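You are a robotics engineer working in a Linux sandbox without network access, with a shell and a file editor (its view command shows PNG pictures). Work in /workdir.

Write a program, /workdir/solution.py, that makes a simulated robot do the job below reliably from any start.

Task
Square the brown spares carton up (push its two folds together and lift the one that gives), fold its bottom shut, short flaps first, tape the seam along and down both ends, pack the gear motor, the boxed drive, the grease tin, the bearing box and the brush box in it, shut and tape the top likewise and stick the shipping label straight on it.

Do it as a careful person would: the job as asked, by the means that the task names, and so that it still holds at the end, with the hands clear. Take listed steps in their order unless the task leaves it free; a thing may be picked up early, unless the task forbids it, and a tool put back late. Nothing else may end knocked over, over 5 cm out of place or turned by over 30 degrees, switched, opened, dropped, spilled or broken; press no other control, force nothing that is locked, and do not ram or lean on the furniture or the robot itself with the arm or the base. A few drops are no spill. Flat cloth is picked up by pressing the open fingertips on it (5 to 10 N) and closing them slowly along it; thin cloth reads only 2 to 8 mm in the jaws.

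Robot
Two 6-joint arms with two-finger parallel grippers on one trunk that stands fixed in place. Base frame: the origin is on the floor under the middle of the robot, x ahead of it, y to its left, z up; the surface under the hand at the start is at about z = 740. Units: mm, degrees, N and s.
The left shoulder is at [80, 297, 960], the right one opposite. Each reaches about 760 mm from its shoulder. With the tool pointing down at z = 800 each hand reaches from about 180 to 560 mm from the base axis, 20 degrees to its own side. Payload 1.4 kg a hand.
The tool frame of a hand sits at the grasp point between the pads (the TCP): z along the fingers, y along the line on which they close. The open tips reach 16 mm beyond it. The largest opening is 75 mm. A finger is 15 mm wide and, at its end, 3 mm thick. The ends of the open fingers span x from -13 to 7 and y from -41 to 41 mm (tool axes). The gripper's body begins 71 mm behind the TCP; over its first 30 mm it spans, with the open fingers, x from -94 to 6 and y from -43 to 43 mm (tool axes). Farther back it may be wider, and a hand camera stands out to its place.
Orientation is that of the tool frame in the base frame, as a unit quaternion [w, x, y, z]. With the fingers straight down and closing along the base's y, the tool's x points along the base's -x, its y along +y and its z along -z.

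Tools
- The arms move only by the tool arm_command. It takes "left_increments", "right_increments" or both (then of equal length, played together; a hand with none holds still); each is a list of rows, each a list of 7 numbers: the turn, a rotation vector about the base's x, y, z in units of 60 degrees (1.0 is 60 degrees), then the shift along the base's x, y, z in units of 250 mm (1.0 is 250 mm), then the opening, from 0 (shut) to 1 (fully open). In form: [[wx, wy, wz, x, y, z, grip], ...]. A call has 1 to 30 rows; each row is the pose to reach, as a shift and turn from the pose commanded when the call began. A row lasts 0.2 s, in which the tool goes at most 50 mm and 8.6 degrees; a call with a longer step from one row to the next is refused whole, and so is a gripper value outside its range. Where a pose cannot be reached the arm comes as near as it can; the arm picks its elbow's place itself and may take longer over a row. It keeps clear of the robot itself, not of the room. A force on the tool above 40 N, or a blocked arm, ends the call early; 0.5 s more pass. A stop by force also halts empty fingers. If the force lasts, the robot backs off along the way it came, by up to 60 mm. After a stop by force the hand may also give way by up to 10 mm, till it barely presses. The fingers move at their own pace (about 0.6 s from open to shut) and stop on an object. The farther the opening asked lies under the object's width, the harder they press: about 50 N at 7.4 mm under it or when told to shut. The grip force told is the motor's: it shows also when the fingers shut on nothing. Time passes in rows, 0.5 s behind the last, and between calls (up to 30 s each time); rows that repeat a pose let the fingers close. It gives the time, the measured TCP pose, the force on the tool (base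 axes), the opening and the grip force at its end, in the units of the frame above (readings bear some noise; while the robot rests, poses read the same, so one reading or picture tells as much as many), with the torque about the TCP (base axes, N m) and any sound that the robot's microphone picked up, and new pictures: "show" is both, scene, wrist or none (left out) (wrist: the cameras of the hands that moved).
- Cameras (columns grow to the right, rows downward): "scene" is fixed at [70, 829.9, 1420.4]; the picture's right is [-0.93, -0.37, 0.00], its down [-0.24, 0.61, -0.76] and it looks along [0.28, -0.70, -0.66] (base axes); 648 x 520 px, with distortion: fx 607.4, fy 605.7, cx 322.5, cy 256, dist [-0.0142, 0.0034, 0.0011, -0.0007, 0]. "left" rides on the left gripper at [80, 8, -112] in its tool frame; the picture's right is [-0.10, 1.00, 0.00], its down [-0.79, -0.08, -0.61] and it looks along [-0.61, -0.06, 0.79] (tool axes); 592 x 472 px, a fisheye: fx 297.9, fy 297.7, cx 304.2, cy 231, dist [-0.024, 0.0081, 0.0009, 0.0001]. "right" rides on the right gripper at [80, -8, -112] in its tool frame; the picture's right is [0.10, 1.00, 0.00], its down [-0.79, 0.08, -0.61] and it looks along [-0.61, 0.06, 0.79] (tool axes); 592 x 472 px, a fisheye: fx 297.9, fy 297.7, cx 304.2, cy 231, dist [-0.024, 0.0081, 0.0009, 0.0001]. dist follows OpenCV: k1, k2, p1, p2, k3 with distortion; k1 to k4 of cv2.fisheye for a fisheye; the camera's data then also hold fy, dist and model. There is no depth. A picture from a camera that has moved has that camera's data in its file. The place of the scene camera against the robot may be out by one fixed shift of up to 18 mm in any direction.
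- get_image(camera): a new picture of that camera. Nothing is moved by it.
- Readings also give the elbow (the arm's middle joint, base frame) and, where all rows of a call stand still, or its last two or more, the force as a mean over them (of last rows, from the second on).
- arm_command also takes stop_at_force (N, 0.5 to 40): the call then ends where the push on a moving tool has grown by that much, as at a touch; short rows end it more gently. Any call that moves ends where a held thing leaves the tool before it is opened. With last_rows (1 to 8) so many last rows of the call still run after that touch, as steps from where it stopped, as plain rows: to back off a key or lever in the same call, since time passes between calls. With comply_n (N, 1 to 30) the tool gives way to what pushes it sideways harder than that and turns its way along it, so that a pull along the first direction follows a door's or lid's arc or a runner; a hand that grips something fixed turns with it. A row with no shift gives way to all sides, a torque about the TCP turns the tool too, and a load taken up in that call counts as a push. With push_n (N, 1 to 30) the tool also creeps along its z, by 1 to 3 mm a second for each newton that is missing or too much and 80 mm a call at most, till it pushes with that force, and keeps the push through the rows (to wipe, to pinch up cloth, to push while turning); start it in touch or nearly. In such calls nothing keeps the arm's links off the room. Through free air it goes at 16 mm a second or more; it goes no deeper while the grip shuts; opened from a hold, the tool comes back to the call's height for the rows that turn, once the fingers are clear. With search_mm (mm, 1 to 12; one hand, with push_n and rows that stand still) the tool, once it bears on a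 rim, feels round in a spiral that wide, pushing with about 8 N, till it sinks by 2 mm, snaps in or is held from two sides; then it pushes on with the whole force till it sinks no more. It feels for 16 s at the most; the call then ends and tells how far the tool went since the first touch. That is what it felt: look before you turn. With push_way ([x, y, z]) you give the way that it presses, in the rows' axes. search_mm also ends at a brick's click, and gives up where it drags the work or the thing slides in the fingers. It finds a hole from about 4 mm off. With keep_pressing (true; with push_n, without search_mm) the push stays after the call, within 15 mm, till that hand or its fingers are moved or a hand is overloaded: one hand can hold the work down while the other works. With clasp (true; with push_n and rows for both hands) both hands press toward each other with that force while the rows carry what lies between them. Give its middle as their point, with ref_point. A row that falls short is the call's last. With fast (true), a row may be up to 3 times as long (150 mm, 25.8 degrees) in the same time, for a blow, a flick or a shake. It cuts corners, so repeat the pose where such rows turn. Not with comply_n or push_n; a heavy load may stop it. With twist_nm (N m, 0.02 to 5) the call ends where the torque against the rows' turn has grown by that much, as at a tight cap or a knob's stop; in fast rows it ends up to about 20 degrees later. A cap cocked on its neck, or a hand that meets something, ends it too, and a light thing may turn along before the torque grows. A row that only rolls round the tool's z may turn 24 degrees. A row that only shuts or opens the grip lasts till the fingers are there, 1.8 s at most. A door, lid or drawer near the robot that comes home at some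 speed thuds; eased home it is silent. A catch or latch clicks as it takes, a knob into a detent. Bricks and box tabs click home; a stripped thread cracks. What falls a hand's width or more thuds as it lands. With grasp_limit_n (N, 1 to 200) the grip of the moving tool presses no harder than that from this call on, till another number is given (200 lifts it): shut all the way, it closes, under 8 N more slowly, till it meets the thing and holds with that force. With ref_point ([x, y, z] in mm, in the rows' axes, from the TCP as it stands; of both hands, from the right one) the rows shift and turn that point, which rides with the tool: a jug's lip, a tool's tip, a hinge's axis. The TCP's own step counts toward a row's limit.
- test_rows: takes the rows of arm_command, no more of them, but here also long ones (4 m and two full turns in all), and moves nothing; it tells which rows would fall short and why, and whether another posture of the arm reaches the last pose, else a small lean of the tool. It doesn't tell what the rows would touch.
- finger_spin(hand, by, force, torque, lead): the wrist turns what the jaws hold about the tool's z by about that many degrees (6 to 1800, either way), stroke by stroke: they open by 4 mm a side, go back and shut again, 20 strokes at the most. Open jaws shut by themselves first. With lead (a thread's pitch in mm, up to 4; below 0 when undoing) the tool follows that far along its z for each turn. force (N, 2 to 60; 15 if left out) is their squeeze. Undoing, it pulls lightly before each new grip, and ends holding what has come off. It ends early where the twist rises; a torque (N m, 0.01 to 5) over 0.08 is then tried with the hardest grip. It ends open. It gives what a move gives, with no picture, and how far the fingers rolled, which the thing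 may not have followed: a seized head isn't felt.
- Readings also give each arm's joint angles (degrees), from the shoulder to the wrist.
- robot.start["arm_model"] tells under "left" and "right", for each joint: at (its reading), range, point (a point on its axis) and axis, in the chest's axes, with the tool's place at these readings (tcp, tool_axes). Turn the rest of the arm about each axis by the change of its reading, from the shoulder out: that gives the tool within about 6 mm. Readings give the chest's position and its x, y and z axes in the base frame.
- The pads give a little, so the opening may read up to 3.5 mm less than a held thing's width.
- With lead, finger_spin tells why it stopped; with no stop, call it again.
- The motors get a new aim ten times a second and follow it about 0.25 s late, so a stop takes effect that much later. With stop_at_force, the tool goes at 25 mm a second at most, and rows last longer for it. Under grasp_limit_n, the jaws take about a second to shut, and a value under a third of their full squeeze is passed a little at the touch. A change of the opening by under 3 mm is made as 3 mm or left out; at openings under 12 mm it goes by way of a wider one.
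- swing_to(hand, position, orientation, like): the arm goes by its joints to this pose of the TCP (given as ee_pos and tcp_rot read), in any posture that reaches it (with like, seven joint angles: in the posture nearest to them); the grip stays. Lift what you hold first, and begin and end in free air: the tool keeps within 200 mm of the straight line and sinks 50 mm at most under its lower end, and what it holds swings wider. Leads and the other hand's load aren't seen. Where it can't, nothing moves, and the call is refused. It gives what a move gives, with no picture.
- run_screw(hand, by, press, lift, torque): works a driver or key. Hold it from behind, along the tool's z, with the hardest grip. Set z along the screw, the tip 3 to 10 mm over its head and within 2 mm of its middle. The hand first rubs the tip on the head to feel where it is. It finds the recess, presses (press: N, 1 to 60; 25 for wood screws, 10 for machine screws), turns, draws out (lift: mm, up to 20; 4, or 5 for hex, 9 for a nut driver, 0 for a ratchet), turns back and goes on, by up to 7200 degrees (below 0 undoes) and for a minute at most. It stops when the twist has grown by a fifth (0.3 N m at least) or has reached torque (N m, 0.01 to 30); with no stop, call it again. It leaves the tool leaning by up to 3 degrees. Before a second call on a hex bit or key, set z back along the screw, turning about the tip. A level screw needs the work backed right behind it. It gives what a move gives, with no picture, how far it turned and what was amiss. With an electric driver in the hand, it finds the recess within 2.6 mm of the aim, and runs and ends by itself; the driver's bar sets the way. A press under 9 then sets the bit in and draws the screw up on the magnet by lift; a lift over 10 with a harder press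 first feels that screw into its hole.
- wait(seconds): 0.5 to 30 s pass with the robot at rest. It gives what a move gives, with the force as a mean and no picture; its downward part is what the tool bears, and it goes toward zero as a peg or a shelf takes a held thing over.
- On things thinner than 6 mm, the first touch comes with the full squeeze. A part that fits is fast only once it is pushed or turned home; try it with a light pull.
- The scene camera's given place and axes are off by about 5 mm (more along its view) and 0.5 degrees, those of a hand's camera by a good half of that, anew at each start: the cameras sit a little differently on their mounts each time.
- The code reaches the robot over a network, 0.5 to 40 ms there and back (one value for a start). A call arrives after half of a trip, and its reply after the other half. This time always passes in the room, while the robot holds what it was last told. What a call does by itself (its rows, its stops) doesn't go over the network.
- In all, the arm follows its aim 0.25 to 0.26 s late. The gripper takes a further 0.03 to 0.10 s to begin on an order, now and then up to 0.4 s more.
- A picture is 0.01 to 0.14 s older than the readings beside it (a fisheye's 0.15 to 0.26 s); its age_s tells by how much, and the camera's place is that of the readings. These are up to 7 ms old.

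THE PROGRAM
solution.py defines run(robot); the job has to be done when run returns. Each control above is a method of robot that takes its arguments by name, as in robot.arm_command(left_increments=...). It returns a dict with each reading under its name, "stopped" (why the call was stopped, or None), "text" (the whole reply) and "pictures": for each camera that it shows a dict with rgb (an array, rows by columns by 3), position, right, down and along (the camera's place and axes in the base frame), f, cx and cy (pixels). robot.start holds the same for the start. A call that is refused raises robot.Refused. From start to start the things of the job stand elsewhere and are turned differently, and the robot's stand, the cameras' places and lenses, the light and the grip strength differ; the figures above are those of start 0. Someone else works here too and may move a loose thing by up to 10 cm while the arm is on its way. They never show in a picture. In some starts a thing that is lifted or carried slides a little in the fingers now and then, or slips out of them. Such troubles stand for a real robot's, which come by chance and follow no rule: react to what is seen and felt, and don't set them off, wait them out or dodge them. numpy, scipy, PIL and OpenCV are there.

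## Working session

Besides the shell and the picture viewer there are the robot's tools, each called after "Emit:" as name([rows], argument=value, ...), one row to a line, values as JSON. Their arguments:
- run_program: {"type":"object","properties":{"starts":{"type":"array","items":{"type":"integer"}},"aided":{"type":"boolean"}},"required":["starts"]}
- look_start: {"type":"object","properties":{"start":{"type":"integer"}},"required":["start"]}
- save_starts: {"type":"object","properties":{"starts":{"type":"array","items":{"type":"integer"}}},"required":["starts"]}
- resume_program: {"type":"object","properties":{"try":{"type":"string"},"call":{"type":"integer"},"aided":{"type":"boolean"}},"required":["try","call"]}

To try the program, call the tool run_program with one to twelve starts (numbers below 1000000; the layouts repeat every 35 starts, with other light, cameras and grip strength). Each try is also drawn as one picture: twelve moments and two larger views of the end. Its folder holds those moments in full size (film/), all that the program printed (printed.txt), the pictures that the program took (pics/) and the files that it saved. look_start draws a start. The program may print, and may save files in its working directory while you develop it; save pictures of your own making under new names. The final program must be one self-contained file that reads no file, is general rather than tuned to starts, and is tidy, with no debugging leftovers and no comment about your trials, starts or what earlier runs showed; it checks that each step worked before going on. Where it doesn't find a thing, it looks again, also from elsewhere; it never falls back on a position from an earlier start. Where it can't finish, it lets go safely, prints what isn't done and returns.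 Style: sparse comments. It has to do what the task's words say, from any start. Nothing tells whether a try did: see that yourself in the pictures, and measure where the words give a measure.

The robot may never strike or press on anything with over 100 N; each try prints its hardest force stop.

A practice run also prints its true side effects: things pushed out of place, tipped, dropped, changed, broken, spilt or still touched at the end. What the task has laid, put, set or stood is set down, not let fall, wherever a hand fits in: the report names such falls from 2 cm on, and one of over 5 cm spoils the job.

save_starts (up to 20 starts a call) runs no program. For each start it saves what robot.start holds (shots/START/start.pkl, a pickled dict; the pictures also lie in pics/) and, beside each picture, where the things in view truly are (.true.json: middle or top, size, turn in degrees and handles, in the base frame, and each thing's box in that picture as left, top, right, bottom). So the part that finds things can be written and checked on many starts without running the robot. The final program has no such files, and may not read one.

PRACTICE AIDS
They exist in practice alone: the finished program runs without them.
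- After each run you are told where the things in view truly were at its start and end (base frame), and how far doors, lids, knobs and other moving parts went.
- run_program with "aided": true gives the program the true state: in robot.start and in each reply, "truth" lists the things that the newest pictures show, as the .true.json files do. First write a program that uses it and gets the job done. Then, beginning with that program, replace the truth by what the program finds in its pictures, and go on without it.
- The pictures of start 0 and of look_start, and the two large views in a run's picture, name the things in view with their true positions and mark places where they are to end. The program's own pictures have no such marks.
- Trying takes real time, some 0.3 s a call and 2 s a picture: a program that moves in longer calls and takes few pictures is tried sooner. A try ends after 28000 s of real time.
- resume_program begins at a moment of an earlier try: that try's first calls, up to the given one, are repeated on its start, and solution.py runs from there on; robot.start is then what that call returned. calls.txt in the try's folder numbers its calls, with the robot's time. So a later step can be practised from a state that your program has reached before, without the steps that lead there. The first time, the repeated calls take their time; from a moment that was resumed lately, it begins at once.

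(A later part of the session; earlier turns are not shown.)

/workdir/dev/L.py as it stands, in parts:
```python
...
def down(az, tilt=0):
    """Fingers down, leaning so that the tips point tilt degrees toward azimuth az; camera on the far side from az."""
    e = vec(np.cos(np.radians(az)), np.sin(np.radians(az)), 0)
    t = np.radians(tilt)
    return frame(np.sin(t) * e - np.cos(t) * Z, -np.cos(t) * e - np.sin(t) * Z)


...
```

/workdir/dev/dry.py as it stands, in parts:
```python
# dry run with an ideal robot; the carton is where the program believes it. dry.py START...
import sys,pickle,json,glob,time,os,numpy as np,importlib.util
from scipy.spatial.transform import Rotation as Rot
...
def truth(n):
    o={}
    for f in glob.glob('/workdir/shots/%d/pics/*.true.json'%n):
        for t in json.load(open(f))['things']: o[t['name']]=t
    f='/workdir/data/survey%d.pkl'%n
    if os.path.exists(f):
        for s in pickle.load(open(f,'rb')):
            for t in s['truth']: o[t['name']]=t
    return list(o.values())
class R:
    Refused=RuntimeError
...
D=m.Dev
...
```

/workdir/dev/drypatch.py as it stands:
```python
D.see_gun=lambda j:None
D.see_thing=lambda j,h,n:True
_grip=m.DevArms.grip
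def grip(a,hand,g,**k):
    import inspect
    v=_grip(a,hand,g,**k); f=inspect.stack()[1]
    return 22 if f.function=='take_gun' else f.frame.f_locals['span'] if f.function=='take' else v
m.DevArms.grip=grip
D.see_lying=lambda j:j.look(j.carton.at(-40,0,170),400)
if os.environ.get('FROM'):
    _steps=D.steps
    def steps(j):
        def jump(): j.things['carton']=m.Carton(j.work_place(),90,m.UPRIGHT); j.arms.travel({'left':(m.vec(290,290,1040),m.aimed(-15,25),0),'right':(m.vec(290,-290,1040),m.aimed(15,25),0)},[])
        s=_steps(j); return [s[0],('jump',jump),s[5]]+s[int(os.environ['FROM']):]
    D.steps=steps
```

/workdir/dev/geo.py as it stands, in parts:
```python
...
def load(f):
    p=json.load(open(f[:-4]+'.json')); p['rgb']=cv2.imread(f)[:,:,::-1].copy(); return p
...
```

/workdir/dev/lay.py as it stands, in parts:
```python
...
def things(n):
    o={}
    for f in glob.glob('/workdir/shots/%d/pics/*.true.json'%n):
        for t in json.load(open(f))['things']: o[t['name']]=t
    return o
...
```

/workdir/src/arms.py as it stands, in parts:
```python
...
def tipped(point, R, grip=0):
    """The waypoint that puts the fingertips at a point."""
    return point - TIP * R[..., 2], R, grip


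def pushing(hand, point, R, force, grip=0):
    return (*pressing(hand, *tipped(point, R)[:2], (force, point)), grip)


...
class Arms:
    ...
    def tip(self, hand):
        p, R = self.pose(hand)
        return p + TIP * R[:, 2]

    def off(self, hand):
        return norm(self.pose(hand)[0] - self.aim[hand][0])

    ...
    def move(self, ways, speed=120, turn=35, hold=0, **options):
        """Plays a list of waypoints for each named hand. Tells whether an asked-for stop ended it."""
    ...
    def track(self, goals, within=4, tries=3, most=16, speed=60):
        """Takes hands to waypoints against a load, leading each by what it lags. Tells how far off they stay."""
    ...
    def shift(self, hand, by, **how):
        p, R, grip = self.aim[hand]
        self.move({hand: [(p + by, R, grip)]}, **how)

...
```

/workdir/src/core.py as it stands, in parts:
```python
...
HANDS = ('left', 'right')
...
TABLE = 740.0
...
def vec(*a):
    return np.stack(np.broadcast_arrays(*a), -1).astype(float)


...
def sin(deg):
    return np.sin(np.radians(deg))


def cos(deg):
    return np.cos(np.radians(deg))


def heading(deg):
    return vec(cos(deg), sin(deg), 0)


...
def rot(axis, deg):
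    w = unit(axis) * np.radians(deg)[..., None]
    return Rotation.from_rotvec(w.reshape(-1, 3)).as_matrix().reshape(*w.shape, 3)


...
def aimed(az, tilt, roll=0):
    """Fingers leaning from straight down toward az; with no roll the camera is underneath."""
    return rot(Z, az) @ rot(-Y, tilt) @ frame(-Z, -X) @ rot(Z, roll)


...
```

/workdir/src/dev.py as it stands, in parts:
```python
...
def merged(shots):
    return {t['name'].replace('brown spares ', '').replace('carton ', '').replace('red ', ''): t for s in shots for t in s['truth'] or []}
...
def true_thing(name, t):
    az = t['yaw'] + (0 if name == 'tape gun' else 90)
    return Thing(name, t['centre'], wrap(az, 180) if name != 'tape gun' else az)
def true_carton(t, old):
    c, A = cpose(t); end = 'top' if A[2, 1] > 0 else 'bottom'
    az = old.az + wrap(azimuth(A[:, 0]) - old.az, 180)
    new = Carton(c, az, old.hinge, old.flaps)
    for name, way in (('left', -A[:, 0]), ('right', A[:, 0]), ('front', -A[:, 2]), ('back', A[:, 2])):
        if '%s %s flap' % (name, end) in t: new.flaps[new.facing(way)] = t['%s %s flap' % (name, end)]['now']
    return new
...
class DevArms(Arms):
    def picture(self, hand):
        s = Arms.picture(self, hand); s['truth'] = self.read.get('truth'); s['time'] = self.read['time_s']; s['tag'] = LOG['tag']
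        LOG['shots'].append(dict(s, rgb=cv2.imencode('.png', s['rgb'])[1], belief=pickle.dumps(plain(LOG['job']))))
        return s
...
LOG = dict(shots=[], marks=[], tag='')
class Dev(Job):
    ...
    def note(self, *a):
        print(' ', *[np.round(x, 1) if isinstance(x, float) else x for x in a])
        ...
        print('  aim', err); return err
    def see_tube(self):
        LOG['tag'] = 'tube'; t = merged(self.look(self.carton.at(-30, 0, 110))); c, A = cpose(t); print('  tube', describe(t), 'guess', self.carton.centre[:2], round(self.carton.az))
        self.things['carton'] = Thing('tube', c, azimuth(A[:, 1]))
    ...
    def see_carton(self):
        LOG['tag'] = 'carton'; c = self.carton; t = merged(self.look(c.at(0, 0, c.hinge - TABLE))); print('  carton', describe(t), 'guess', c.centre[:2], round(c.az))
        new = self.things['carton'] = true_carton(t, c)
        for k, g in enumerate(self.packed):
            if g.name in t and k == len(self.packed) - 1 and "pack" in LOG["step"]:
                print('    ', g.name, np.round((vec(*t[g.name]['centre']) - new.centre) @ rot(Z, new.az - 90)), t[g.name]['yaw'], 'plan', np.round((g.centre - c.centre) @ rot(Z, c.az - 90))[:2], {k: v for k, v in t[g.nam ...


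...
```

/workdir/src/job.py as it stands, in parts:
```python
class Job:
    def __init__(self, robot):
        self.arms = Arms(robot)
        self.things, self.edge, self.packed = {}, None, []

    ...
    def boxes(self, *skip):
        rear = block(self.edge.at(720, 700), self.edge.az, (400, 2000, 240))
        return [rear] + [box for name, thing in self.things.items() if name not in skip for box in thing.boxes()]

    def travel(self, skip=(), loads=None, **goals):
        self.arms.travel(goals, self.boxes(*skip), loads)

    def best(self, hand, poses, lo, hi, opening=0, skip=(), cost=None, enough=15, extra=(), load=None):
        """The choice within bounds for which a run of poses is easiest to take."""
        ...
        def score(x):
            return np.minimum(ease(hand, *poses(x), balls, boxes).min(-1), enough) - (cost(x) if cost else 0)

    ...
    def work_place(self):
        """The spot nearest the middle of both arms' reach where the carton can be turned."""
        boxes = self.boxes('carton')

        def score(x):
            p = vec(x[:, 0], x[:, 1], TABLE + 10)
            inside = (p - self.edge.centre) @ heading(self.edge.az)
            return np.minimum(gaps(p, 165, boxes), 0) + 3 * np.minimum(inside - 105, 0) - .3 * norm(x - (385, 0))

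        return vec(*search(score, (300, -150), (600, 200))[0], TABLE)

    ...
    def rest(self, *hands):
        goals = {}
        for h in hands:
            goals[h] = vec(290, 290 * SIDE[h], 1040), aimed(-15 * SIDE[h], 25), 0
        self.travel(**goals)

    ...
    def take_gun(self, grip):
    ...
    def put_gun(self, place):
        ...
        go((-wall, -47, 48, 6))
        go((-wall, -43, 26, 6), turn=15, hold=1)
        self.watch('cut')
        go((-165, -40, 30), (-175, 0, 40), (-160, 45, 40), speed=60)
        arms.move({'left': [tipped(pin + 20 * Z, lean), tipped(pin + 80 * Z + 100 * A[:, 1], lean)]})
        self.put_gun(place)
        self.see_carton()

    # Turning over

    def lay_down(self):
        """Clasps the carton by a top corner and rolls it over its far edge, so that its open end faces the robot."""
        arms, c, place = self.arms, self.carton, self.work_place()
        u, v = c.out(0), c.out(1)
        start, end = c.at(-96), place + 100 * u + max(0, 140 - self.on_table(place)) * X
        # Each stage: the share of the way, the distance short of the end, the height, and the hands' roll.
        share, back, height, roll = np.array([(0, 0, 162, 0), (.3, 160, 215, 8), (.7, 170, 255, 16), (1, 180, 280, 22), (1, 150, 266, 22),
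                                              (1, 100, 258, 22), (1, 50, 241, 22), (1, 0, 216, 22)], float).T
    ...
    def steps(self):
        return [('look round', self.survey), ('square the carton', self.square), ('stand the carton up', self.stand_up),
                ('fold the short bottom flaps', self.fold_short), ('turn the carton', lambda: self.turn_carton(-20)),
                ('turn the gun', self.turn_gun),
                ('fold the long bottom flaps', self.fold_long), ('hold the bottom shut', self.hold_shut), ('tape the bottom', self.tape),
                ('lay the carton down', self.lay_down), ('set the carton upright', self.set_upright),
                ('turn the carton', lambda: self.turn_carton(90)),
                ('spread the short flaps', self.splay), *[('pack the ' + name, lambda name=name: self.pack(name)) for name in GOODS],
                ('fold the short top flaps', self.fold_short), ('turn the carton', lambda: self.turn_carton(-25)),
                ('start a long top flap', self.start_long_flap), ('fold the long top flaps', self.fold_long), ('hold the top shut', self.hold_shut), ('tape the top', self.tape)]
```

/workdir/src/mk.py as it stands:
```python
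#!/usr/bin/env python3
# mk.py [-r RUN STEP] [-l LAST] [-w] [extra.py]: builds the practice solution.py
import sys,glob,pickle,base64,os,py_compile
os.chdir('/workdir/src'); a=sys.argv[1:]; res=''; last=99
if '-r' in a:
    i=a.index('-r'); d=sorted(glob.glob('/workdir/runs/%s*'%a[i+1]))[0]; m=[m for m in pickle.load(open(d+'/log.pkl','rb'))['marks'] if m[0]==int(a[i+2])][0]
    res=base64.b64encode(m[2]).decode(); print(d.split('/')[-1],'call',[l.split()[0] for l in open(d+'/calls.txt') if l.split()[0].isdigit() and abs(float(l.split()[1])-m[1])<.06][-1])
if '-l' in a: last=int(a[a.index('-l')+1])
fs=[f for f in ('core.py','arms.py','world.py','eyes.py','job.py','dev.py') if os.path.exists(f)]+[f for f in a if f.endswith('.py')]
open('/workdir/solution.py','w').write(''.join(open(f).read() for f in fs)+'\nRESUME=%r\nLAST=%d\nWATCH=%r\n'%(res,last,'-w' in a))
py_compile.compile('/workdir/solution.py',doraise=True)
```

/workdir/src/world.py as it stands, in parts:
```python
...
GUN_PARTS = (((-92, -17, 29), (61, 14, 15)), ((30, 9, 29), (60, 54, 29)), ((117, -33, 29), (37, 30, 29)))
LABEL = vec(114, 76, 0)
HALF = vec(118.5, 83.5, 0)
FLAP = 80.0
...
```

View /tmp/m.png

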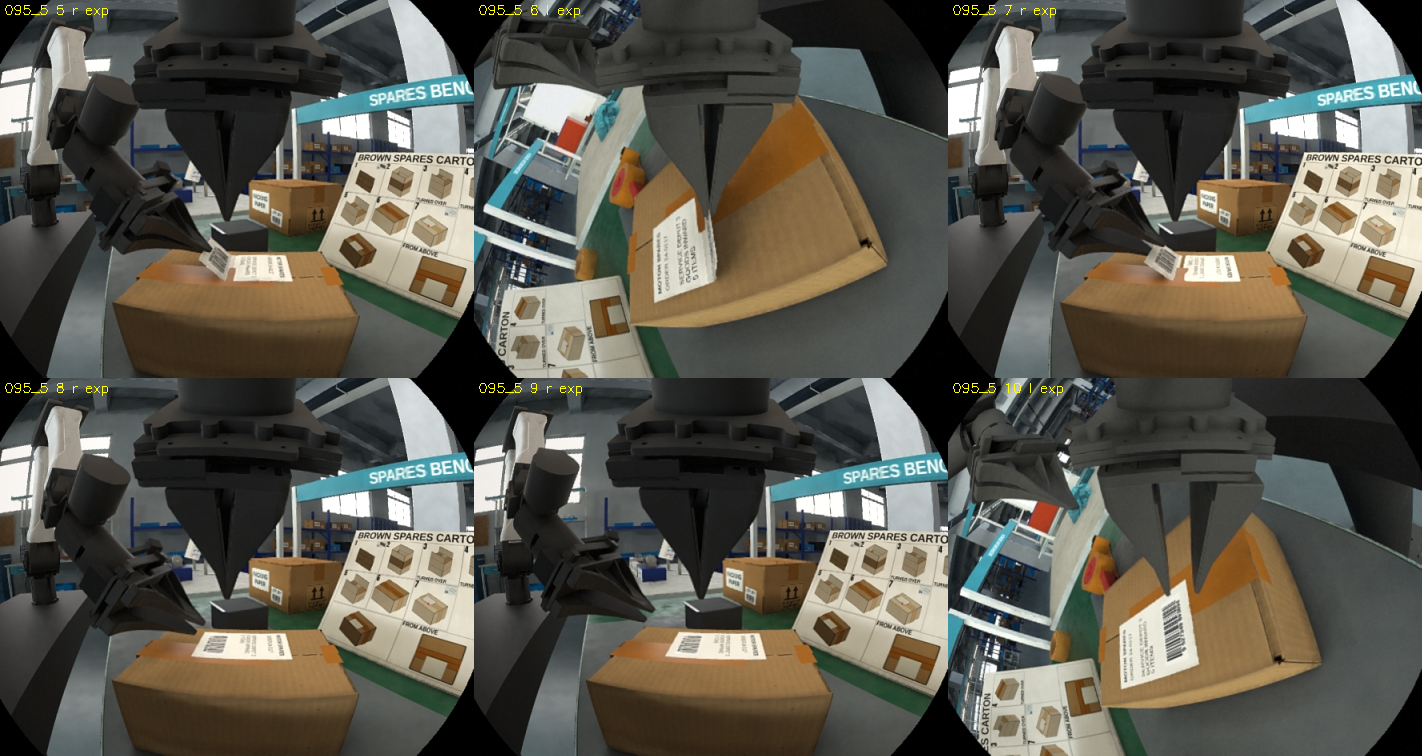

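```bash
cd /workdir; sed -n 255,293p src/job.py; cat runs/080_start5/printed.txt | cut -c1-220 | head -40; ls -la data; cat dev/camerr.py | head -50
```

```text
        """Bends the left long flap over the short ones, while the right hand's open fingers between them hold both down."""
        arms, c = self.arms, self.carton
        k = c.facing(Y)
        bent = Carton(c.centre, c.az, c.hinge, 30 * (np.arange(4) == k)).boxes()

        def poses(x):
            return tipped(c.at(0, 0, c.hinge - TABLE + vec(105, 25, -17)) - x[:, 1:, None] * c.out(k), aimed(azimuth(c.out(k)), x[:, :1]).repeat(3, 1))[:2]

        x, room = self.best('right', poses, (15, 0), (35, 30), 75, ['carton'], extra=bent[2:4] + bent[6:], enough=30)
        self.note('start', x, room)
        hold = [(p, R, 1) for p, R in zip(*(a[0] for a in poses(x[None])))]
        way = self.bending('left', [(0, 120), (0, 62), (28, 62), (45, 62), (62, 62), (30, 62), (30, 125)], (45, 75), (60, 95), (52, 90))

        def go(stages, grip):
            arms.move({'left': [(*way[k], grip) for k in stages]}, speed=70, turn=25)

        self.travel(right=hold[0], left=(*way[0], .6))
        go([1], .6)
        self.pinch('left')
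        arms.move({'right': hold[1:]}, speed=50)
        self.watch('wedged')
        go([2], 0)
        self.watch('started')
        arms.move({'right': [hold[1], hold[0], (hold[0][0] - 110 * c.out(k) + 20 * Z, *hold[0][1:])]}, speed=100)
        go([3, 4], 0)
        self.watch('bent')
        go([5], 0)
        go([5, 6], .4)
        c.flaps[k] = 30
        self.see_carton()

    def fold_long(self):
        self.fold_pair([(55, 10, 38), (55, 2, 35)])
        self.carton.flaps[1::2] = 50
        self.see_carton()

    def pinning(self, along, force=0, up=0):
        """The left hand's open fingers on both long flaps."""
        c = self.carton
[20] start a long top flap t=580
  start [30.8 13.3] 9.5
  bend [52.  89.5] 15.0
  ~ wedged c[386. -10. 792.] az-28 tip180 lean-0 w[90.6] bb=90 fb=90 lb=89 lt=100 rb=89 rt=102 l[-1. -1.  1.] r[3. 3. 8.]
  ~ started c[386. -10. 792.] az-28 tip180 lean-0 w[90.6] bb=90 fb=90 ft=27 lt=99 rb=89 rt=103 l[-2. -0.  2.] r[4. 3. 8.]
  ~ bent c[388. -15. 793.] az-29 tip179 lean-1 w[90.7] bb=90 bt=-14 fb=90 ft=58 lb=89 lt=87 rt=88 l[ 1. -4.  6.] r[2. 2. 0.]
  carton c[387. -16. 792.] az-29 tip180 lean0 w[90.7] bb=90 fb=90 ft=27 lt=83 rt=85 guess [385.9  -9.8] -28
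[21] fold the long top flaps t=614
  fork [14.6 11.5  1.2] 12.9
  folded 11.6
  ~ over c[385. -19. 792.] az-29 tip180 lean-0 w[90.7] bb=90 bt=90 fb=90 ft=90 lt=90 rb=89 rt=90 l[ 43. -14.  28.] r[19. 20. 26.]
  carton c[385. -19. 792.] az-29 tip180 lean-0 w[90.7] bb=90 bt=46 fb=90 ft=48 lt=87 rb=89 rt=87 guess [387.4 -16.1] -29
[22] hold the top shut t=637
  held 11.0 [-1.4, 0.4, 10.7]
  ~ held c[385. -19. 792.] az-29 tip180 lean-0 w[90.7] bb=90 bt=89 ft=89 lt=89 rb=89 rt=89 l[ 35. -39.  38.] r[ 0.  2. -1.]
[23] tape the top t=646
  gun [ 517. -379.] -89.0 guess [ 520. -374.] -87
solution.py:1175: RuntimeWarning: invalid value encountered in arccos
  return 'c%s az%.0f tip%.0f lean%.0f w%s %s' % (np.round(c), wrap(azimuth(A[:, 2]) + 45, 180) + 45, np.degrees(np.arccos(-A[2, 1])), np.degrees(np.arcsin(A[2, 2])), w, fl)
  ~ half c[385. -19. 792.] az-29 tipnan lean-0 w[90.6] bt=90 ft=90 lt=90 rt=90 l[ 35. -39.  38.] r[ 9. -0. 27.]
  ~ pinned c[385. -19. 792.] az-29 tipnan lean-0 w[90.6] bt=90 ft=90 lt=90 rt=90 l[ 45. -37.  58.] r[ 5.  1. 20.]
  carton c[385. -19. 792.] az-29 tip180 lean-0 w[90.6] bt=90 ft=90 lt=90 rt=90 guess [385.5 -18.9] -29
total 4868
drwxr-xr-x  2 agent agent    4096 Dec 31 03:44 .
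drwxr-xr-x 10 agent agent    4096 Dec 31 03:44 ..
-rw-r--r--  1 agent agent 2483585 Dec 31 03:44 survey0.pkl
-rw-r--r--  1 agent agent 2487961 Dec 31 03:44 survey2.pkl
import json,pickle,numpy as np,cv2
from scipy.optimize import least_squares
from scipy.spatial.transform import Rotation as Rot
def proj(p,P,R=None,t=None):
    if R is None: R=np.array([p['right'],p['down'],p['along']]).T; t=np.array(p['position'])
    X=(np.asarray(P,float)-t)@R
    if p['model']=='fisheye':
        r=np.hypot(X[:,0],X[:,1]); th=np.arctan2(r,X[:,2]); k=p['dist']
        td=th*(1+k[0]*th**2+k[1]*th**4+k[2]*th**6+k[3]*th**8); s=td/np.maximum(r,1e-9)
        return np.c_[p['f']*X[:,0]*s+p['cx'],p['fy']*X[:,1]*s+p['cy']]
    x,y=X[:,0]/X[:,2],X[:,1]/X[:,2]; r2=x*x+y*y; k=p['dist']; a=1+k[0]*r2+k[1]*r2**2+k[4]*r2**3
    return np.c_[p['f']*(x*a+2*k[2]*x*y+k[3]*(r2+2*x*x))+p['cx'],p['fy']*(y*a+k[2]*(r2+2*y*y)+2*k[3]*x*y)+p['cy']]
def corners(t):
    s=np.array(t['size'])/2; a=np.radians(t['yaw']); R=np.array([[np.cos(a),-np.sin(a),0],[np.sin(a),np.cos(a),0],[0,0,1]])
    return np.array([[i,j,k] for i in(-1,1) for j in(-1,1) for k in(-1,1)])*s@R.T+t['centre']
if __name__=='__main__':
  for i in range(0,37,2):
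    s=pickle.load(open(f'shots/{i}/start.pkl','rb'))
    for c in ['scene','left','right']:
        p=s['pictures'][c]; H,W=p['rgb'].shape[:2]
        th=[t for t in json.load(open(f'shots/{i}/pics/000_{c}.true.json'))['things'] if 'box' in t and 'size' in t and len(t['size'])==3 and t['name']!='red tape gun']
        R0=np.array([p['right'],p['down'],p['along']]).T; t0=np.array(p['position'])
        def res(v):
            R=Rot.from_rotvec(v[:3]).as_matrix()@R0; o=[]
            for t in th:
                u=proj(p,corners(t),R,t0+v[3:]); b=np.r_[u.min(0),u.max(0)]; B=np.array(t['box'])
                ok=(B>1)&(B<np.array([W,H,W,H])-2)
                o+=list((b-B)[ok])
            return np.r_[o,v[3:]*0.02]
        if len(th)<3: continue
        r=least_squares(res,np.zeros(6),loss='soft_l1')
        print(i,c,len(th),'rms0 %.1f rms %.1f'%(np.sqrt(np.mean(res(np.zeros(6))**2)),np.sqrt(np.mean(r.fun**2))),np.round(np.degrees(r.x[:3]),1),np.round(r.x[3:],1))
```

```bash
cd /workdir/src; python3 - <<'E'
s=open('job.py').read()
s=s.replace("(28, 62), (45, 62), (62, 62), (30, 62), (30, 125)]","(28, 62), (42, 62), (57, 62), (28, 62), (28, 125)]")
s=s.replace("""    # Turning over
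""","""    def return_gun(self):
        self.rest('left')
        self.take_gun(self.first_grip)
        self.put_gun(self.gun_home)
        self.gun_home = None

    # Labelling

    def take_label(self):
        \"\"\"Pinches the end that sticks out of the feeder, with one finger above and one below, and draws the label off.\"\"\"
        arms, c, feeder = self.arms, self.carton, self.things['label feeder']

        def poses(x):
            points = np.stack([feeder.at(-69, 0, 75), feeder.at(-190, 0, 125), c.at(-37, LABEL_ASIDE, 120), c.at(-90, LABEL_ASIDE, 190)])
            return tipped(points, aimed(vec(feeder.az, feeder.az, c.az, c.az), x[:, :1], 90 * np.sign(x[:, 1:])))[:2]

        x, room = self.best('left', poses, (42, -1), (52, 1), 45, ['label feeder', 'carton'], lambda x: .2 * np.abs(x[:, 0] - 48) - x[:, 1])
        self.note('label', x, room)
        self.label_grip = aimed(0, x[0], 90 * np.sign(x[1]))

        def at(along, up, grip):
            feeder = self.things['label feeder']
            return tipped(feeder.at(along, 0, 75 + up), rot(Z, feeder.az) @ self.label_grip, grip)

        self.rest('right')
        self.travel(left=at(-135, 10, .6))
        for along in (-98, -69):
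            self.see_label()
            arms.move({'left': [at(along, 2, .6)]}, speed=40)
        arms.track({'left': at(-69, 2, .6)}, within=2, tries=1, most=3)
        arms.move({'left': [at(-67, 10, 0)]}, hold=3, grasp_limit_n=200)
        arms.move({'left': [at(-90, 16, 0), at(-130, 22, 0), at(-190, 50, 0), at(-190, 130, 0)]}, speed=60)

    def stick_label(self):
        \"\"\"Sets the hanging label's far end on the carton, lowers the rest about that end, and rubs it down.\"\"\"
        arms = self.arms

        def at(slope, grip=0, back=0, up=0):
            c = self.carton
            point = c.at(36 - 76 * cos(slope) - back, LABEL_ASIDE, c.hinge - TABLE + 19.5 + 76 * sin(slope) + up)
            return tipped(point, rot(Z, c.az) @ self.label_grip, grip)

        self.travel(left=at(56, up=45), loads={'left': np.array([(x, 0, z, 22) for x in (-20, 20) for z in (40, 90)])})
        self.see_top()
        arms.move({'left': [at(56, up=15)]}, speed=50)
        arms.track({'left': at(56, up=12)}, within=1.5, tries=2, most=3)
        arms.move({'left': [at(slope) for slope in (56, 45, 30, 15, 0)]}, speed=30)
        arms.grip('left', .2)
        arms.move({'left': [at(0, .2, 15, 4), at(0, .2, 45, 20), at(0, .2, 55, 70)]}, speed=35)

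    def rub_label(self):
        arms, c = self.arms, self.carton

        def at(along, grip, force=0, up=0):
            return pushing('left', c.at(along, LABEL_ASIDE, c.hinge - TABLE + 3.5 + up), aimed(c.az - 10, 24), -force * Z, grip)

        self.travel(left=at(0, 0, up=40))
        for grip, stops in ((0, (0, 42)), (0, (0, -42)), (.65, (0, 42)), (.65, (0, -42))):
            arms.move({'left': [at(0, grip, up=15), at(0, grip), at(0, grip, 9)]}, speed=50, hold=2)
            arms.move({'left': [at(stops[1], grip, 9)]}, speed=25, hold=3)
            self.note('rub', arms.read['left_contact_force'], (arms.tip('left') - c.at(0, 0, c.hinge - TABLE + 3.5)) @ rot(Z, c.az))
            arms.move({'left': [at(stops[1], grip), at(stops[1], grip, up=20)]}, speed=60)
        arms.shift('left', 50 * Z)
        self.see_carton()

    # Turning over
""")
s=s.replace("('tape the top', self.tape)]","""('tape the top', self.tape),
                ('take the label', self.take_label), ('stick the label on', self.stick_label), ('rub the label down', self.rub_label),
                ('put the gun back', self.return_gun), ('clear the hands', lambda: self.rest(*HANDS))]""")
s=s.replace("self.things, self.edge, self.packed = {}, None, []","self.things, self.edge, self.packed, self.gun_home = {}, None, [], None")
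s=s.replace("        boxes = self.boxes('carton')\n\n        def score(x):\n            p = vec(x[:, 0]","        boxes = self.boxes('carton') + (self.gun_home.boxes() if self.gun_home else [])\n\n        def score(x):\n            p = vec(x[:, 0]")
open('job.py','w').write(s)
s=open('world.py').read()
s=s.replace("LABEL = vec(114, 76, 0)\n","LABEL, LABEL_ASIDE = vec(114, 76, 0), 33.0\n")
open('world.py','w').write(s)
s=open('dev.py').read()
s=s.replace("    def see_tube(self):","""    def see_label(self):
        LOG['tag'] = 'label'; t = merged([self.arms.picture('left')]); self.things['label feeder'] = true_thing('label feeder', t['label feeder'])
    def see_top(self):
        LOG['tag'] = 'top'; self.things['carton'] = true_carton(merged([self.arms.picture('left')]), self.carton)
    def see_tube(self):""")
s=s.replace("        for k, g in enumerate(self.packed):","        if 'label' in LOG['step'] and 'shipping label' in t: print('    label', (vec(*t['shipping label']['centre']) - new.centre) @ rot(Z, new.az), t['shipping label']['yaw'] + 90 - new.az, t['shipping label']['foot_top_z'])\n        for k, g in enumerate(self.packed):")
open('dev.py','w').write(s)
E
cat >> ../dev/drypatch.py <<'E'
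D.aim_gun=lambda j:m.vec(0,0,0)
D.see_label=lambda j:None
D.see_top=lambda j:None
_find=D.find_all
E
python3 - <<'E'
import json,glob
for n in range(35):
    o={}
    for f in glob.glob('/workdir/shots/%d/pics/*.true.json'%n):
        for t in json.load(open(f))['things']: o[t['name']]=t
    print(n,[k for k in ('gear motor','boxed drive','grease tin','bearing box','brush box','red tape gun','label feeder','shipping label','brown spares carton') if k not in o], end='; ')
E
./mk.py; cd ..; time python3 dev/dry.py 5 2>&1 | cut -c1-150 | tail -32
```

```text
0 []; 1 []; 2 ['label feeder']; 3 ['brown spares carton']; 4 ['label feeder']; 5 []; 6 ['brown spares carton']; 7 []; 8 ['label feeder']; 9 ['label feeder']; 10 ['label feeder']; 11 ['label feeder']; 12 ['label feeder', 'brown spares carton']; 13 []; 14 ['red tape gun', 'label feeder']; 15 []; 16 ['red tape gun']; 17 []; 18 ['red tape gun', 'label feeder']; 19 ['red tape gun', 'label feeder']; 20 ['red tape gun', 'label feeder']; 21 []; 22 ['label feeder']; 23 ['label feeder']; 24 ['red tape gun', 'label feeder']; 25 []; 26 ['label feeder']; 27 ['brown spares carton']; 28 ['red tape gun', 'label feeder', 'brown spares carton']; 29 ['red tape gun']; 30 ['red tape gun', 'label feeder', 'brown spares carton']; 31 ['label feeder']; 32 ['label feeder']; 33 ['label feeder']; 34 ['label feeder'];   turn 13.2 left 155.0
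[20] start a long top flap t=489
  start [30.8 13.3] 9.5
  bend [52.  85.5] 15.0
[21] fold the long top flaps t=516
  fork [14.7  8.1  0. ] 13.3
  folded 0.0
[22] hold the top shut t=532
  held [0.0, 0.2, -0.5]
[23] tape the top t=540
  (160, -40, 0) [181.2  14.4 -11.7]
  (np.float64(131.5), -40, 0, -6) [ 62.2  -6.6 -33.2]
  (np.float64(131.5), -40, 0, -8) [ 38.4 -18.  -35.5]
  (102, 13, 8, 0, 7) [ 90.1 -17.6 -11.1]
  (20, 13, 12, 0, 7) [  9.9 -25.  -15.4]
  (-85, 13, 48, 0, 7) [-94.3 -16.7 -15.7]
  (np.float64(-131.5), -13, 48, 5) [-90.  -10.4  15.8]
  (np.float64(-131.5), -47, 48, 6) [-121.1  -33.5  -75.2]
  (np.float64(-131.5), -43, 26, 6) [-68.1  12.1   4.5]
  (-160, 45, 40) [-160.6   21.8   76.8]
[24] take the label t=623
  label [42.  1.] 12.1
[25] stick the label on t=638
[26] rub the label down t=650
  rub [0.0, 0.2, -0.5] [  9.4  40.  -34.6]
  rub [0.0, 0.2, -0.5] [-73.3  41.2 -26.4]
  rub [0.0, 0.2, -0.5] [  9.4  40.  -34.6]
  rub [0.0, 0.2, -0.5] [-73.3  41.2 -26.4]
[27] put the gun back t=687
[28] clear the hands t=707
  !! REACH ('tape the top', 'right') -2 [237.  75. 914.] [ 73.  24. 158. -90. 101. -43.]
  sim 708 s, cpu 24 s
real	0m24.516s
user	0m47.003s
sys	0m0.431s
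```

```bash
cd /workdir; python3 - <<'E'
s=open('dev/dry.py').read()
s=s.replace("    return list(o.values())\n","""    if 'label feeder' not in o:
        l=o['shipping label']; o['label feeder']=dict(l,name='label feeder',centre=list(np.array(l['centre'])+26*m.heading(l['yaw']+90)))
    if 'brown spares carton' not in o:
        l=o['brown spares carton inside top']; o['brown spares carton']=dict(l,name='brown spares carton',centre=list(np.array(l['centre'])+45*m.heading(l['yaw']+90)))
    if 'red tape gun' not in o:
        c=o['brown spares carton']; print('gun guessed'); o['red tape gun']=dict(name='red tape gun',centre=[c['centre'][0]+60,c['centre'][1]-390,0],yaw=10)
    return list(o.values())
""")
s=s.replace("import sys,pickle,json,glob,time,os,numpy as np,importlib.util","import os; os.environ['OMP_NUM_THREADS']=os.environ['OPENBLAS_NUM_THREADS']='1'\nimport sys,pickle,json,glob,time,numpy as np,importlib.util")
open('dev/dry.py','w').write(s)
E
cat > dev/dryall.sh <<'E'
#!/bin/bash
# dryall.sh [starts]: dry runs on two cores into /tmp/dry/N.txt
mkdir -p /tmp/dry; cd /workdir
echo ${@:-$(seq 0 34)} | tr ' ' '\n' | xargs -P2 -I{} sh -c 'python3 dev/dry.py {} > /tmp/dry/{}.txt 2>&1'
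E
chmod +x dev/dryall.sh; time dev/dryall.sh; for n in $(seq 0 34); do echo "$n: $(grep -E 'FAILED|REACH|Error|guessed' /tmp/dry/$n.txt | grep -v "tape the" | cut -c1-130 | tr '\n' ';')"; done
```

```text
0: 
1: 
2:   !! REACH ('folds', 'right') 0 [438.  89. 859.] [ 45.  69.  24.  76. 102.  65.];  !! REACH ('stand the carton up', 'left') 0 [521.  82. 985.] [ 13.  58.  24.  88.  37. -68.];
3: KeyError: 'brown spares carton inside top';
4:   !! REACH ('pack the grease tin', 'right') 0 [ 606. -423.  859.] [  -4.   72.   24.   80.  107. -112.];
5: 
6: KeyError: 'brown spares carton inside top';
7: 
8:   !! REACH ('square the carton', 'right') 0 [ 546. -218.  781.] [  5.  79.  24.  77.  72. -14.];  !! REACH ('folds', 'right') 0 [ 546. -218.  781.] [  5.  79.  24.  77.  72. -14.];  !! REACH ('pack the grease tin', 'right') 2 [ 659. -449.  870.] [-14.  69.  27.  49.  89.  -1.];
9:   !! REACH ('stand the carton up', 'left') 0 [530.  27. 932.] [ 19.  65.  24.  77.  39. -59.];  !! REACH ('pack the grease tin', 'right') 0 [ 600. -347.  820.] [-5. 73. 24. 68. 88. -5.];  !! REACH ('pack the bearing box', 'left') 0 [483. 515. 821.] [-26.  74.  24.  86.  85. -37.];
10: 
11: 
12: KeyError: 'brown spares carton inside top';
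13: 
14: gun guessed;
15: 
16: gun guessed;
17: 
18: gun guessed;  !! REACH ('folds', 'right') 0 [464.  63. 862.] [38. 69. 24. 71. 85. 30.];  !! REACH ('pack the bearing box', 'left') 0 [540. 493. 813.] [-23.  74.  24.  74.  81. -27.];
19: gun guessed;  !! REACH ('folds', 'right') 0 [530. -89. 910.] [10. 70. 24. 78. 40. -1.];
20: gun guessed;
21: 
22:   !! REACH ('stand the carton up', 'left') 0 [551.  69. 982.] [ 14.  59.  24.  79.  37. -67.];  !! REACH ('pack the boxed drive', 'left') 0 [445. 583. 838.] [-35.  72.  24.  86.  86. -32.];
23:   !! REACH ('pack the grease tin', 'right') 0 [ 579. -487.  821.] [-31.  77.  24.  80.  67. 112.];  !! REACH ('pack the brush box', 'left') 0 [559. 308. 816.] [-7. 75. 24. 88. 87. 88.];
24: gun guessed;  !! REACH ('pack the brush box', 'left') 1 [654. 379. 856.] [ -4.  70.  27.  55. 112.  35.];
25: 
26:   !! REACH ('stand the carton up', 'left') 0 [551.  69. 982.] [ 14.  59.  24.  79.  37. -67.];  !! REACH ('pack the grease tin', 'right') 2 [ 435. -271.  872.] [-6. 54. 60. 86. 75. 36.];
27: KeyError: 'brown spares carton inside top';
28: KeyError: 'brown spares carton inside top';
29: gun guessed;  !! REACH ('pack the grease tin', 'right') 0 [ 586. -349.  845.] [   3.   72.   24.   86.  102. -105.];
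30: KeyError: 'brown spares carton inside top';
31:   !! REACH ('stand the carton up', 'left') 1 [ 519.   38. 1036.] [ 18.  52.  26.  79.  39. -60.];  !! REACH ('pack the boxed drive', 'left') 0 [601. 447. 849.] [-17.  70.  24.  66.  78. -26.];
32:   !! REACH ('look round', 'left') 1 [ 296.  157. 1026.] [27. 10. 83. 87. 90. 27.];  !! REACH ('pack the brush box', 'left') 0 [593. 121. 802.] [ 17.  76.  24.  62.  79. -19.];
33:   !! REACH ('stand the carton up', 'right') 0 [508. -34. 983.] [ 19.  58.  24.  83.  39. -59.];  !! REACH ('pack the gear motor', 'right') 0 [ 506. -508.  842.] [-25.  71.  24.  81.  89.  -8.];
34:   !! REACH ('stand the carton up', 'left') 0 [505.  59. 934.] [ 16.  64.  24.  88.  39. -63.];  !! REACH ('pack the grease tin', 'right') 0 [ 603. -337.  821.] [-14.  76.  24.  82.  72. 114.];
real	5m50.350s
user	11m16.641s
sys	0m10.839s
```

```bash
cd /workdir/src; ./mk.py -l 2
```

```text
(no output)
```

Emit:
run_program(starts=[0,1,2,3,4,6,7,8,9,10,11,12], aided=true)

```text
start 0: the program ran to its end; ended at 8 s after 11 calls; force stops 0; side effects: none; picture: runs/096_start0/film.png
truly, at the start (base frame, mm): brown spares carton middle [306.0, 88.0, 742.0], turned -78.0 degrees; gear motor middle [311.0, -376.0, 760.0], turned 22.0 degrees; brown spares carton inside top [262.0, 80.0, 823.0], turned -78.0 degrees; boxed drive middle [294.0, 433.0, 756.0], turned -154.0 degrees; grease tin middle [425.0, -377.0, 760.0], turned 178.0 degrees; bearing box middle [464.0, 373.0, 754.0], turned 94.0 degrees; brush box middle [532.0, 153.0, 751.0], turned 51.0 degrees; shipping label middle [555.0, 337.0, 815.0], turned -98.0 degrees; brown spares carton left wall middle [299.0, 123.0, 748.0], turned to 2.0 degrees (shut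 90.0, open 0.0); brown spares carton left top flap middle [384.0, 140.0, 748.0], turned to 0.0 degrees (shut 90.0, open 0.0); brown spares carton left bottom flap middle [213.0, 105.0, 748.0], turned to 0.0 degrees (shut 90.0, open 0.0); brown spares carton front top flap middle [395.0, 107.0, 742.0], turned to 0.0 degrees (shut 90.0, open 0.0); brown spares carton front bottom flap middle [216.0, 70.0, 742.0], turned to 0.0 degrees (shut 90.0, open 0.0); red tape gun middle [453.0, -222.0, 769.0], turned 10.0 degrees; label feeder middle [581.0, 334.0, 777.0], turned -98.0 degrees; brown spares carton right bottom flap middle [259.0, -120.0, 745.0], turned to -0.0 degrees (shut 90.0, open 0.0)
truly, at the end (base frame, mm): brown spares carton middle [306.0, 88.0, 742.0], turned -78.0 degrees; gear motor middle [311.0, -376.0, 760.0], turned 22.0 degrees; brown spares carton inside top [262.0, 80.0, 823.0], turned -78.0 degrees; boxed drive middle [294.0, 433.0, 756.0], turned -154.0 degrees; grease tin middle [425.0, -377.0, 760.0], turned 178.0 degrees; bearing box middle [464.0, 373.0, 754.0], turned 94.0 degrees; brush box middle [532.0, 153.0, 751.0], turned 51.0 degrees; shipping label middle [555.0, 337.0, 815.0], turned -98.0 degrees; brown spares carton left wall middle [299.0, 123.0, 748.0], turned to 2.0 degrees (shut 90.0, open 0.0); brown spares carton right wall middle [345.0, -103.0, 745.0], turned to 2.0 degrees (shut 90.0, open 0.0); brown spares carton left bottom flap middle [213.0, 105.0, 748.0], turned to 0.0 degrees (shut 90.0, open 0.0); brown spares carton right bottom flap middle [259.0, -120.0, 745.0], turned to -0.0 degrees (shut 90.0, open 0.0); brown spares carton back wall middle [338.0, -68.0, 751.0], turned to 178.0 degrees (shut 90.0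, open 0.0); red tape gun middle [453.0, -222.0, 769.0], turned 10.0 degrees; brown spares carton front bottom flap middle [216.0, 70.0, 742.0], turned to 0.0 degrees (shut 90.0, open 0.0); brown spares carton back bottom flap middle [248.0, -86.0, 751.0], turned to 0.0 degrees (shut 90.0, open 0.0)
truly, parts that move: brown spares carton left wall turns from 90 (shut) to 0 (open) degrees: 2 at the start, 2 to 2 on the way, 2 at the end; brown spares carton left top flap turns from 90 (shut) to 0 (open) degrees: 0 at the start, 0 to 0 on the way, 0 at the end; brown spares carton left bottom flap turns from 90 (shut) to 0 (open) degrees: 0 at the start, 0 to 0 on the way, 0 at the end; brown spares carton front top flap turns from 90 (shut) to 0 (open) degrees: 0 at the start, 0 to 0 on the way, 0 at the end; brown spares carton front bottom flap turns from 90 (shut) to 0 (open) degrees: 0 at the start, 0 to 0 on the way, 0 at the end; brown spares carton right bottom flap turns from 90 (shut) to 0 (open) degrees: -0 at the start, -0 to -0 on the way, -0 at the end; brown spares carton back bottom flap turns from 90 (shut) to 0 (open) degrees: 0 at the start, 0 to 0 on the way, 0 at the end; brown spares carton right wall turns from 90 (shut) to 0 (open) degrees: 2 at the start, 2 to 2 on the way, 2 at the end
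[0] look round t=0
MISSING ['label feeder']
[1] square the carton t=3
   >> 8 left hand out of reach, approached as far as the arm can: ro  the arm would meet the robot's body; short by 8.0 mm and 1.0 degrees)
FAILED the left hand fell short ['square:544', 'both:302', 'move:298']

start 1: the program ran to its end; ended at 53 s after 25 calls; force stops 0; side effects: none; picture: runs/096_start1/film.png
truly, at the start (base frame, mm): brown spares carton middle [391.0, 66.0, 742.0], turned -86.0 degrees; gear motor middle [335.0, -458.0, 760.0], turned -75.0 degrees; brown spares carton inside top [346.0, 63.0, 823.0], turned -86.0 degrees; boxed drive middle [310.0, 331.0, 756.0], turned -178.0 degrees; grease tin middle [477.0, -464.0, 760.0], turned 87.0 degrees; bearing box middle [414.0, 459.0, 754.0], turned 63.0 degrees; brush box middle [475.0, 320.0, 751.0], turned -141.0 degrees; shipping label middle [614.0, 288.0, 815.0], turned -102.0 degrees; brown spares carton left bottom flap middle [301.0, 95.0, 748.0], turned to 0.0 degrees (shut 90.0, open 0.0); brown spares carton left wall middle [388.0, 101.0, 748.0], turned to 2.0 degrees (shut 90.0, open 0.0); brown spares carton front bottom flap middle [299.0, 60.0, 742.0], turned to 0.0 degrees (shut 90.0, open 0.0); brown spares carton left top flap middle [476.0, 106.0, 748.0], turned to 0.0 degrees (shut 90.0, open 0.0); brown spares carton front top flap middle [482.0, 72.0, 742.0], turned to 0.0 degrees (shut 90.0, open 0.0); red tape gun middle [509.0, -275.0, 769.0], turned 25.0 degrees; label feeder middle [640.0, 282.0, 777.0], turned -102.0 degrees; brown spares carton back bottom flap middle [310.0, -100.0, 751.0], turned to 0.0 degrees (shut 90.0, open 0.0)
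truly, at the end (base frame, mm): brown spares carton middle [414.0, -5.0, 742.0], turned -79.0 degrees; gear motor middle [335.0, -458.0, 760.0], turned -75.0 degrees; boxed drive middle [310.0, 331.0, 756.0], turned -178.0 degrees; grease tin middle [477.0, -464.0, 760.0], turned 87.0 degrees; bearing box middle [414.0, 459.0, 754.0], turned 63.0 degrees; brush box middle [475.0, 320.0, 751.0], turned -141.0 degrees; shipping label middle [614.0, 288.0, 815.0], turned -102.0 degrees; brown spares carton back bottom flap middle [323.0, -17.0, 905.0], turned to 0.1 degrees (shut 90.0, open 0.0); brown spares carton back wall middle [413.0, 0.0, 905.0], turned to 88.2 degrees (shut 90.0, open 0.0); brown spares carton left bottom flap middle [305.0, 95.0, 824.0], turned to 0.9 degrees (shut 90.0, open 0.0); brown spares carton right bottom flap middle [350.0, -134.0, 824.0], turned to 0.0 degrees (shut 90.0, open 0.0); brown spares carton left wall middle [391.0, 112.0, 824.0], turned to 91.8 degrees (shut 90.0, open 0.0); brown spares carton right wall middle [436.0, -117.0, 824.0], turned to 91.8 degrees (shut 90.0, open 0.0); brown spares carton back top flap middle [502.0, 18.0, 905.0], turned to 0.1 degrees (shut 90.0, open 0.0); brown spares carton left top flap middle [476.0, 129.0, 824.0], turned to -0.0 degrees (shut 90.0, open 0.0); brown spares carton right top flap middle [522.0, -100.0, 824.0], turned to 0.0 degrees (shut 90.0, open 0.0)
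truly, parts that move: brown spares carton left bottom flap turns from 90 (shut) to 0 (open) degrees: 0 at the start, 0 to 4.9 on the way, 0.9 at the end; brown spares carton left wall turns from 90 (shut) to 0 (open) degrees: 2 at the start, 2 to 135 on the way, 91.8 at the end; brown spares carton front bottom flap turns from 90 (shut) to 0 (open) degrees: 0 at the start, 0 to 1.1 on the way, 1 at the end; brown spares carton left top flap turns from 90 (shut) to 0 (open) degrees: 0 at the start, 0 to 0 on the way, -0 at the end; brown spares carton front top flap turns from 90 (shut) to 0 (open) degrees: 0 at the start, 0 to 0.9 on the way, 0.9 at the end; brown spares carton back bottom flap turns from 90 (shut) to 0 (open) degrees: 0 at the start, 0 to 0.1 on the way, 0.1 at the end; brown spares carton right bottom flap turns from 90 (shut) to 0 (open) degrees: -0 at the start, -0 to -0 on the way, 0 at the end; brown spares carton right wall turns from 90 (shut) to 0 (open) degrees: 2 at the start, 2 to 135 on the way, 91.8 at the end
[0] look round t=0
MISSING ['label feeder']
[1] square the carton t=3
  opened 5.0 393.2 5.2
  opened 5.2 392.3 19.0
  tube c[413.  -2. 824.] az19 tip90 lean89 w[91.8]  guess [395.6   0.6] 4

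start 2: the program ran to its end; ended at 51 s after 23 calls; force stops 0; side effects: none; picture: runs/096_start2/film.png
truly, at the start (base frame, mm): brown spares carton middle [523.0, 211.0, 742.0], turned -109.0 degrees; gear motor middle [473.0, -277.0, 760.0], turned 7.0 degrees; brown spares carton inside top [480.0, 226.0, 823.0], turned -109.0 degrees; boxed drive middle [522.0, 407.0, 756.0], turned 80.0 degrees; grease tin middle [566.0, -283.0, 760.0], turned 164.0 degrees; bearing box middle [577.0, 588.0, 754.0], turned 179.0 degrees; brush box middle [393.0, 453.0, 751.0], turned -47.0 degrees; shipping label middle [642.0, 466.0, 815.0], turned -107.0 degrees; red tape gun middle [604.0, -129.0, 769.0], turned 4.0 degrees
truly, at the end (base frame, mm): brown spares carton middle [534.0, 237.0, 742.0], turned -107.0 degrees; gear motor middle [473.0, -277.0, 760.0], turned 7.0 degrees; brown spares carton inside top [491.0, 250.0, 823.0], turned -107.0 degrees; boxed drive middle [522.0, 407.0, 756.0], turned 80.0 degrees; grease tin middle [566.0, -283.0, 760.0], turned 164.0 degrees; bearing box middle [577.0, 588.0, 754.0], turned 179.0 degrees; brush box middle [393.0, 453.0, 751.0], turned -47.0 degrees; shipping label middle [642.0, 466.0, 815.0], turned -107.0 degrees; brown spares carton back bottom flap middle [399.0, 112.0, 751.0], turned to 0.0 degrees (shut 90.0, open 0.0); brown spares carton right bottom flap middle [392.0, 77.0, 745.0], turned to -0.0 degrees (shut 90.0, open 0.0); brown spares carton right wall middle [475.0, 51.0, 745.0], turned to 2.0 degrees (shut 90.0, open 0.0); brown spares carton back wall middle [486.0, 84.0, 751.0], turned to 178.0 degrees (shut 90.0, open 0.0); brown spares carton front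 bottom flap middle [446.0, 264.0, 742.0], turned to 0.0 degrees (shut 90.0, open 0.0); brown spares carton back top flap middle [573.0, 57.0, 751.0], turned to -0.0 degrees (shut 90.0, open 0.0); red tape gun middle [604.0, -131.0, 769.0], turned 5.0 degrees; brown spares carton left bottom flap middle [461.0, 297.0, 748.0], turned to 0.0 degrees (shut 90.0, open 0.0)
truly, parts that move: brown spares carton left bottom flap turns from 90 (shut) to 0 (open) degrees: 0 at the start, 0 to 0 on the way, 0 at the end; brown spares carton front bottom flap turns from 90 (shut) to 0 (open) degrees: 0 at the start, 0 to 0 on the way, 0 at the end; brown spares carton back bottom flap turns from 90 (shut) to 0 (open) degrees: 0 at the start, 0 to 0 on the way, 0 at the end; brown spares carton right bottom flap turns from 90 (shut) to 0 (open) degrees: -0 at the start, -0 to -0 on the way, -0 at the end; brown spares carton left wall turns from 90 (shut) to 0 (open) degrees: 2 at the start, 2 to 2 on the way, 2 at the end; brown spares carton back wall turns from 90 (shut) to 0 (open) degrees: 178 at the start, 178 to 178 on the way, 178 at the end; brown spares carton right wall turns from 90 (shut) to 0 (open) degrees: 2 at the start, 2 to 2 on the way, 2 at the end; brown spares carton left top flap turns from 90 (shut) to 0 (open) degrees: 0 at the start, 0 to 0 on the way, 0 at the end
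[0] look round t=0
MISSING ['label feeder']
[1] square the carton t=4
  opened 12.1 387.8 129.0
  tube c[505. 154. 734.] az9 tip68 lean52 w[2.0]  guess [467.6  50. ] -19

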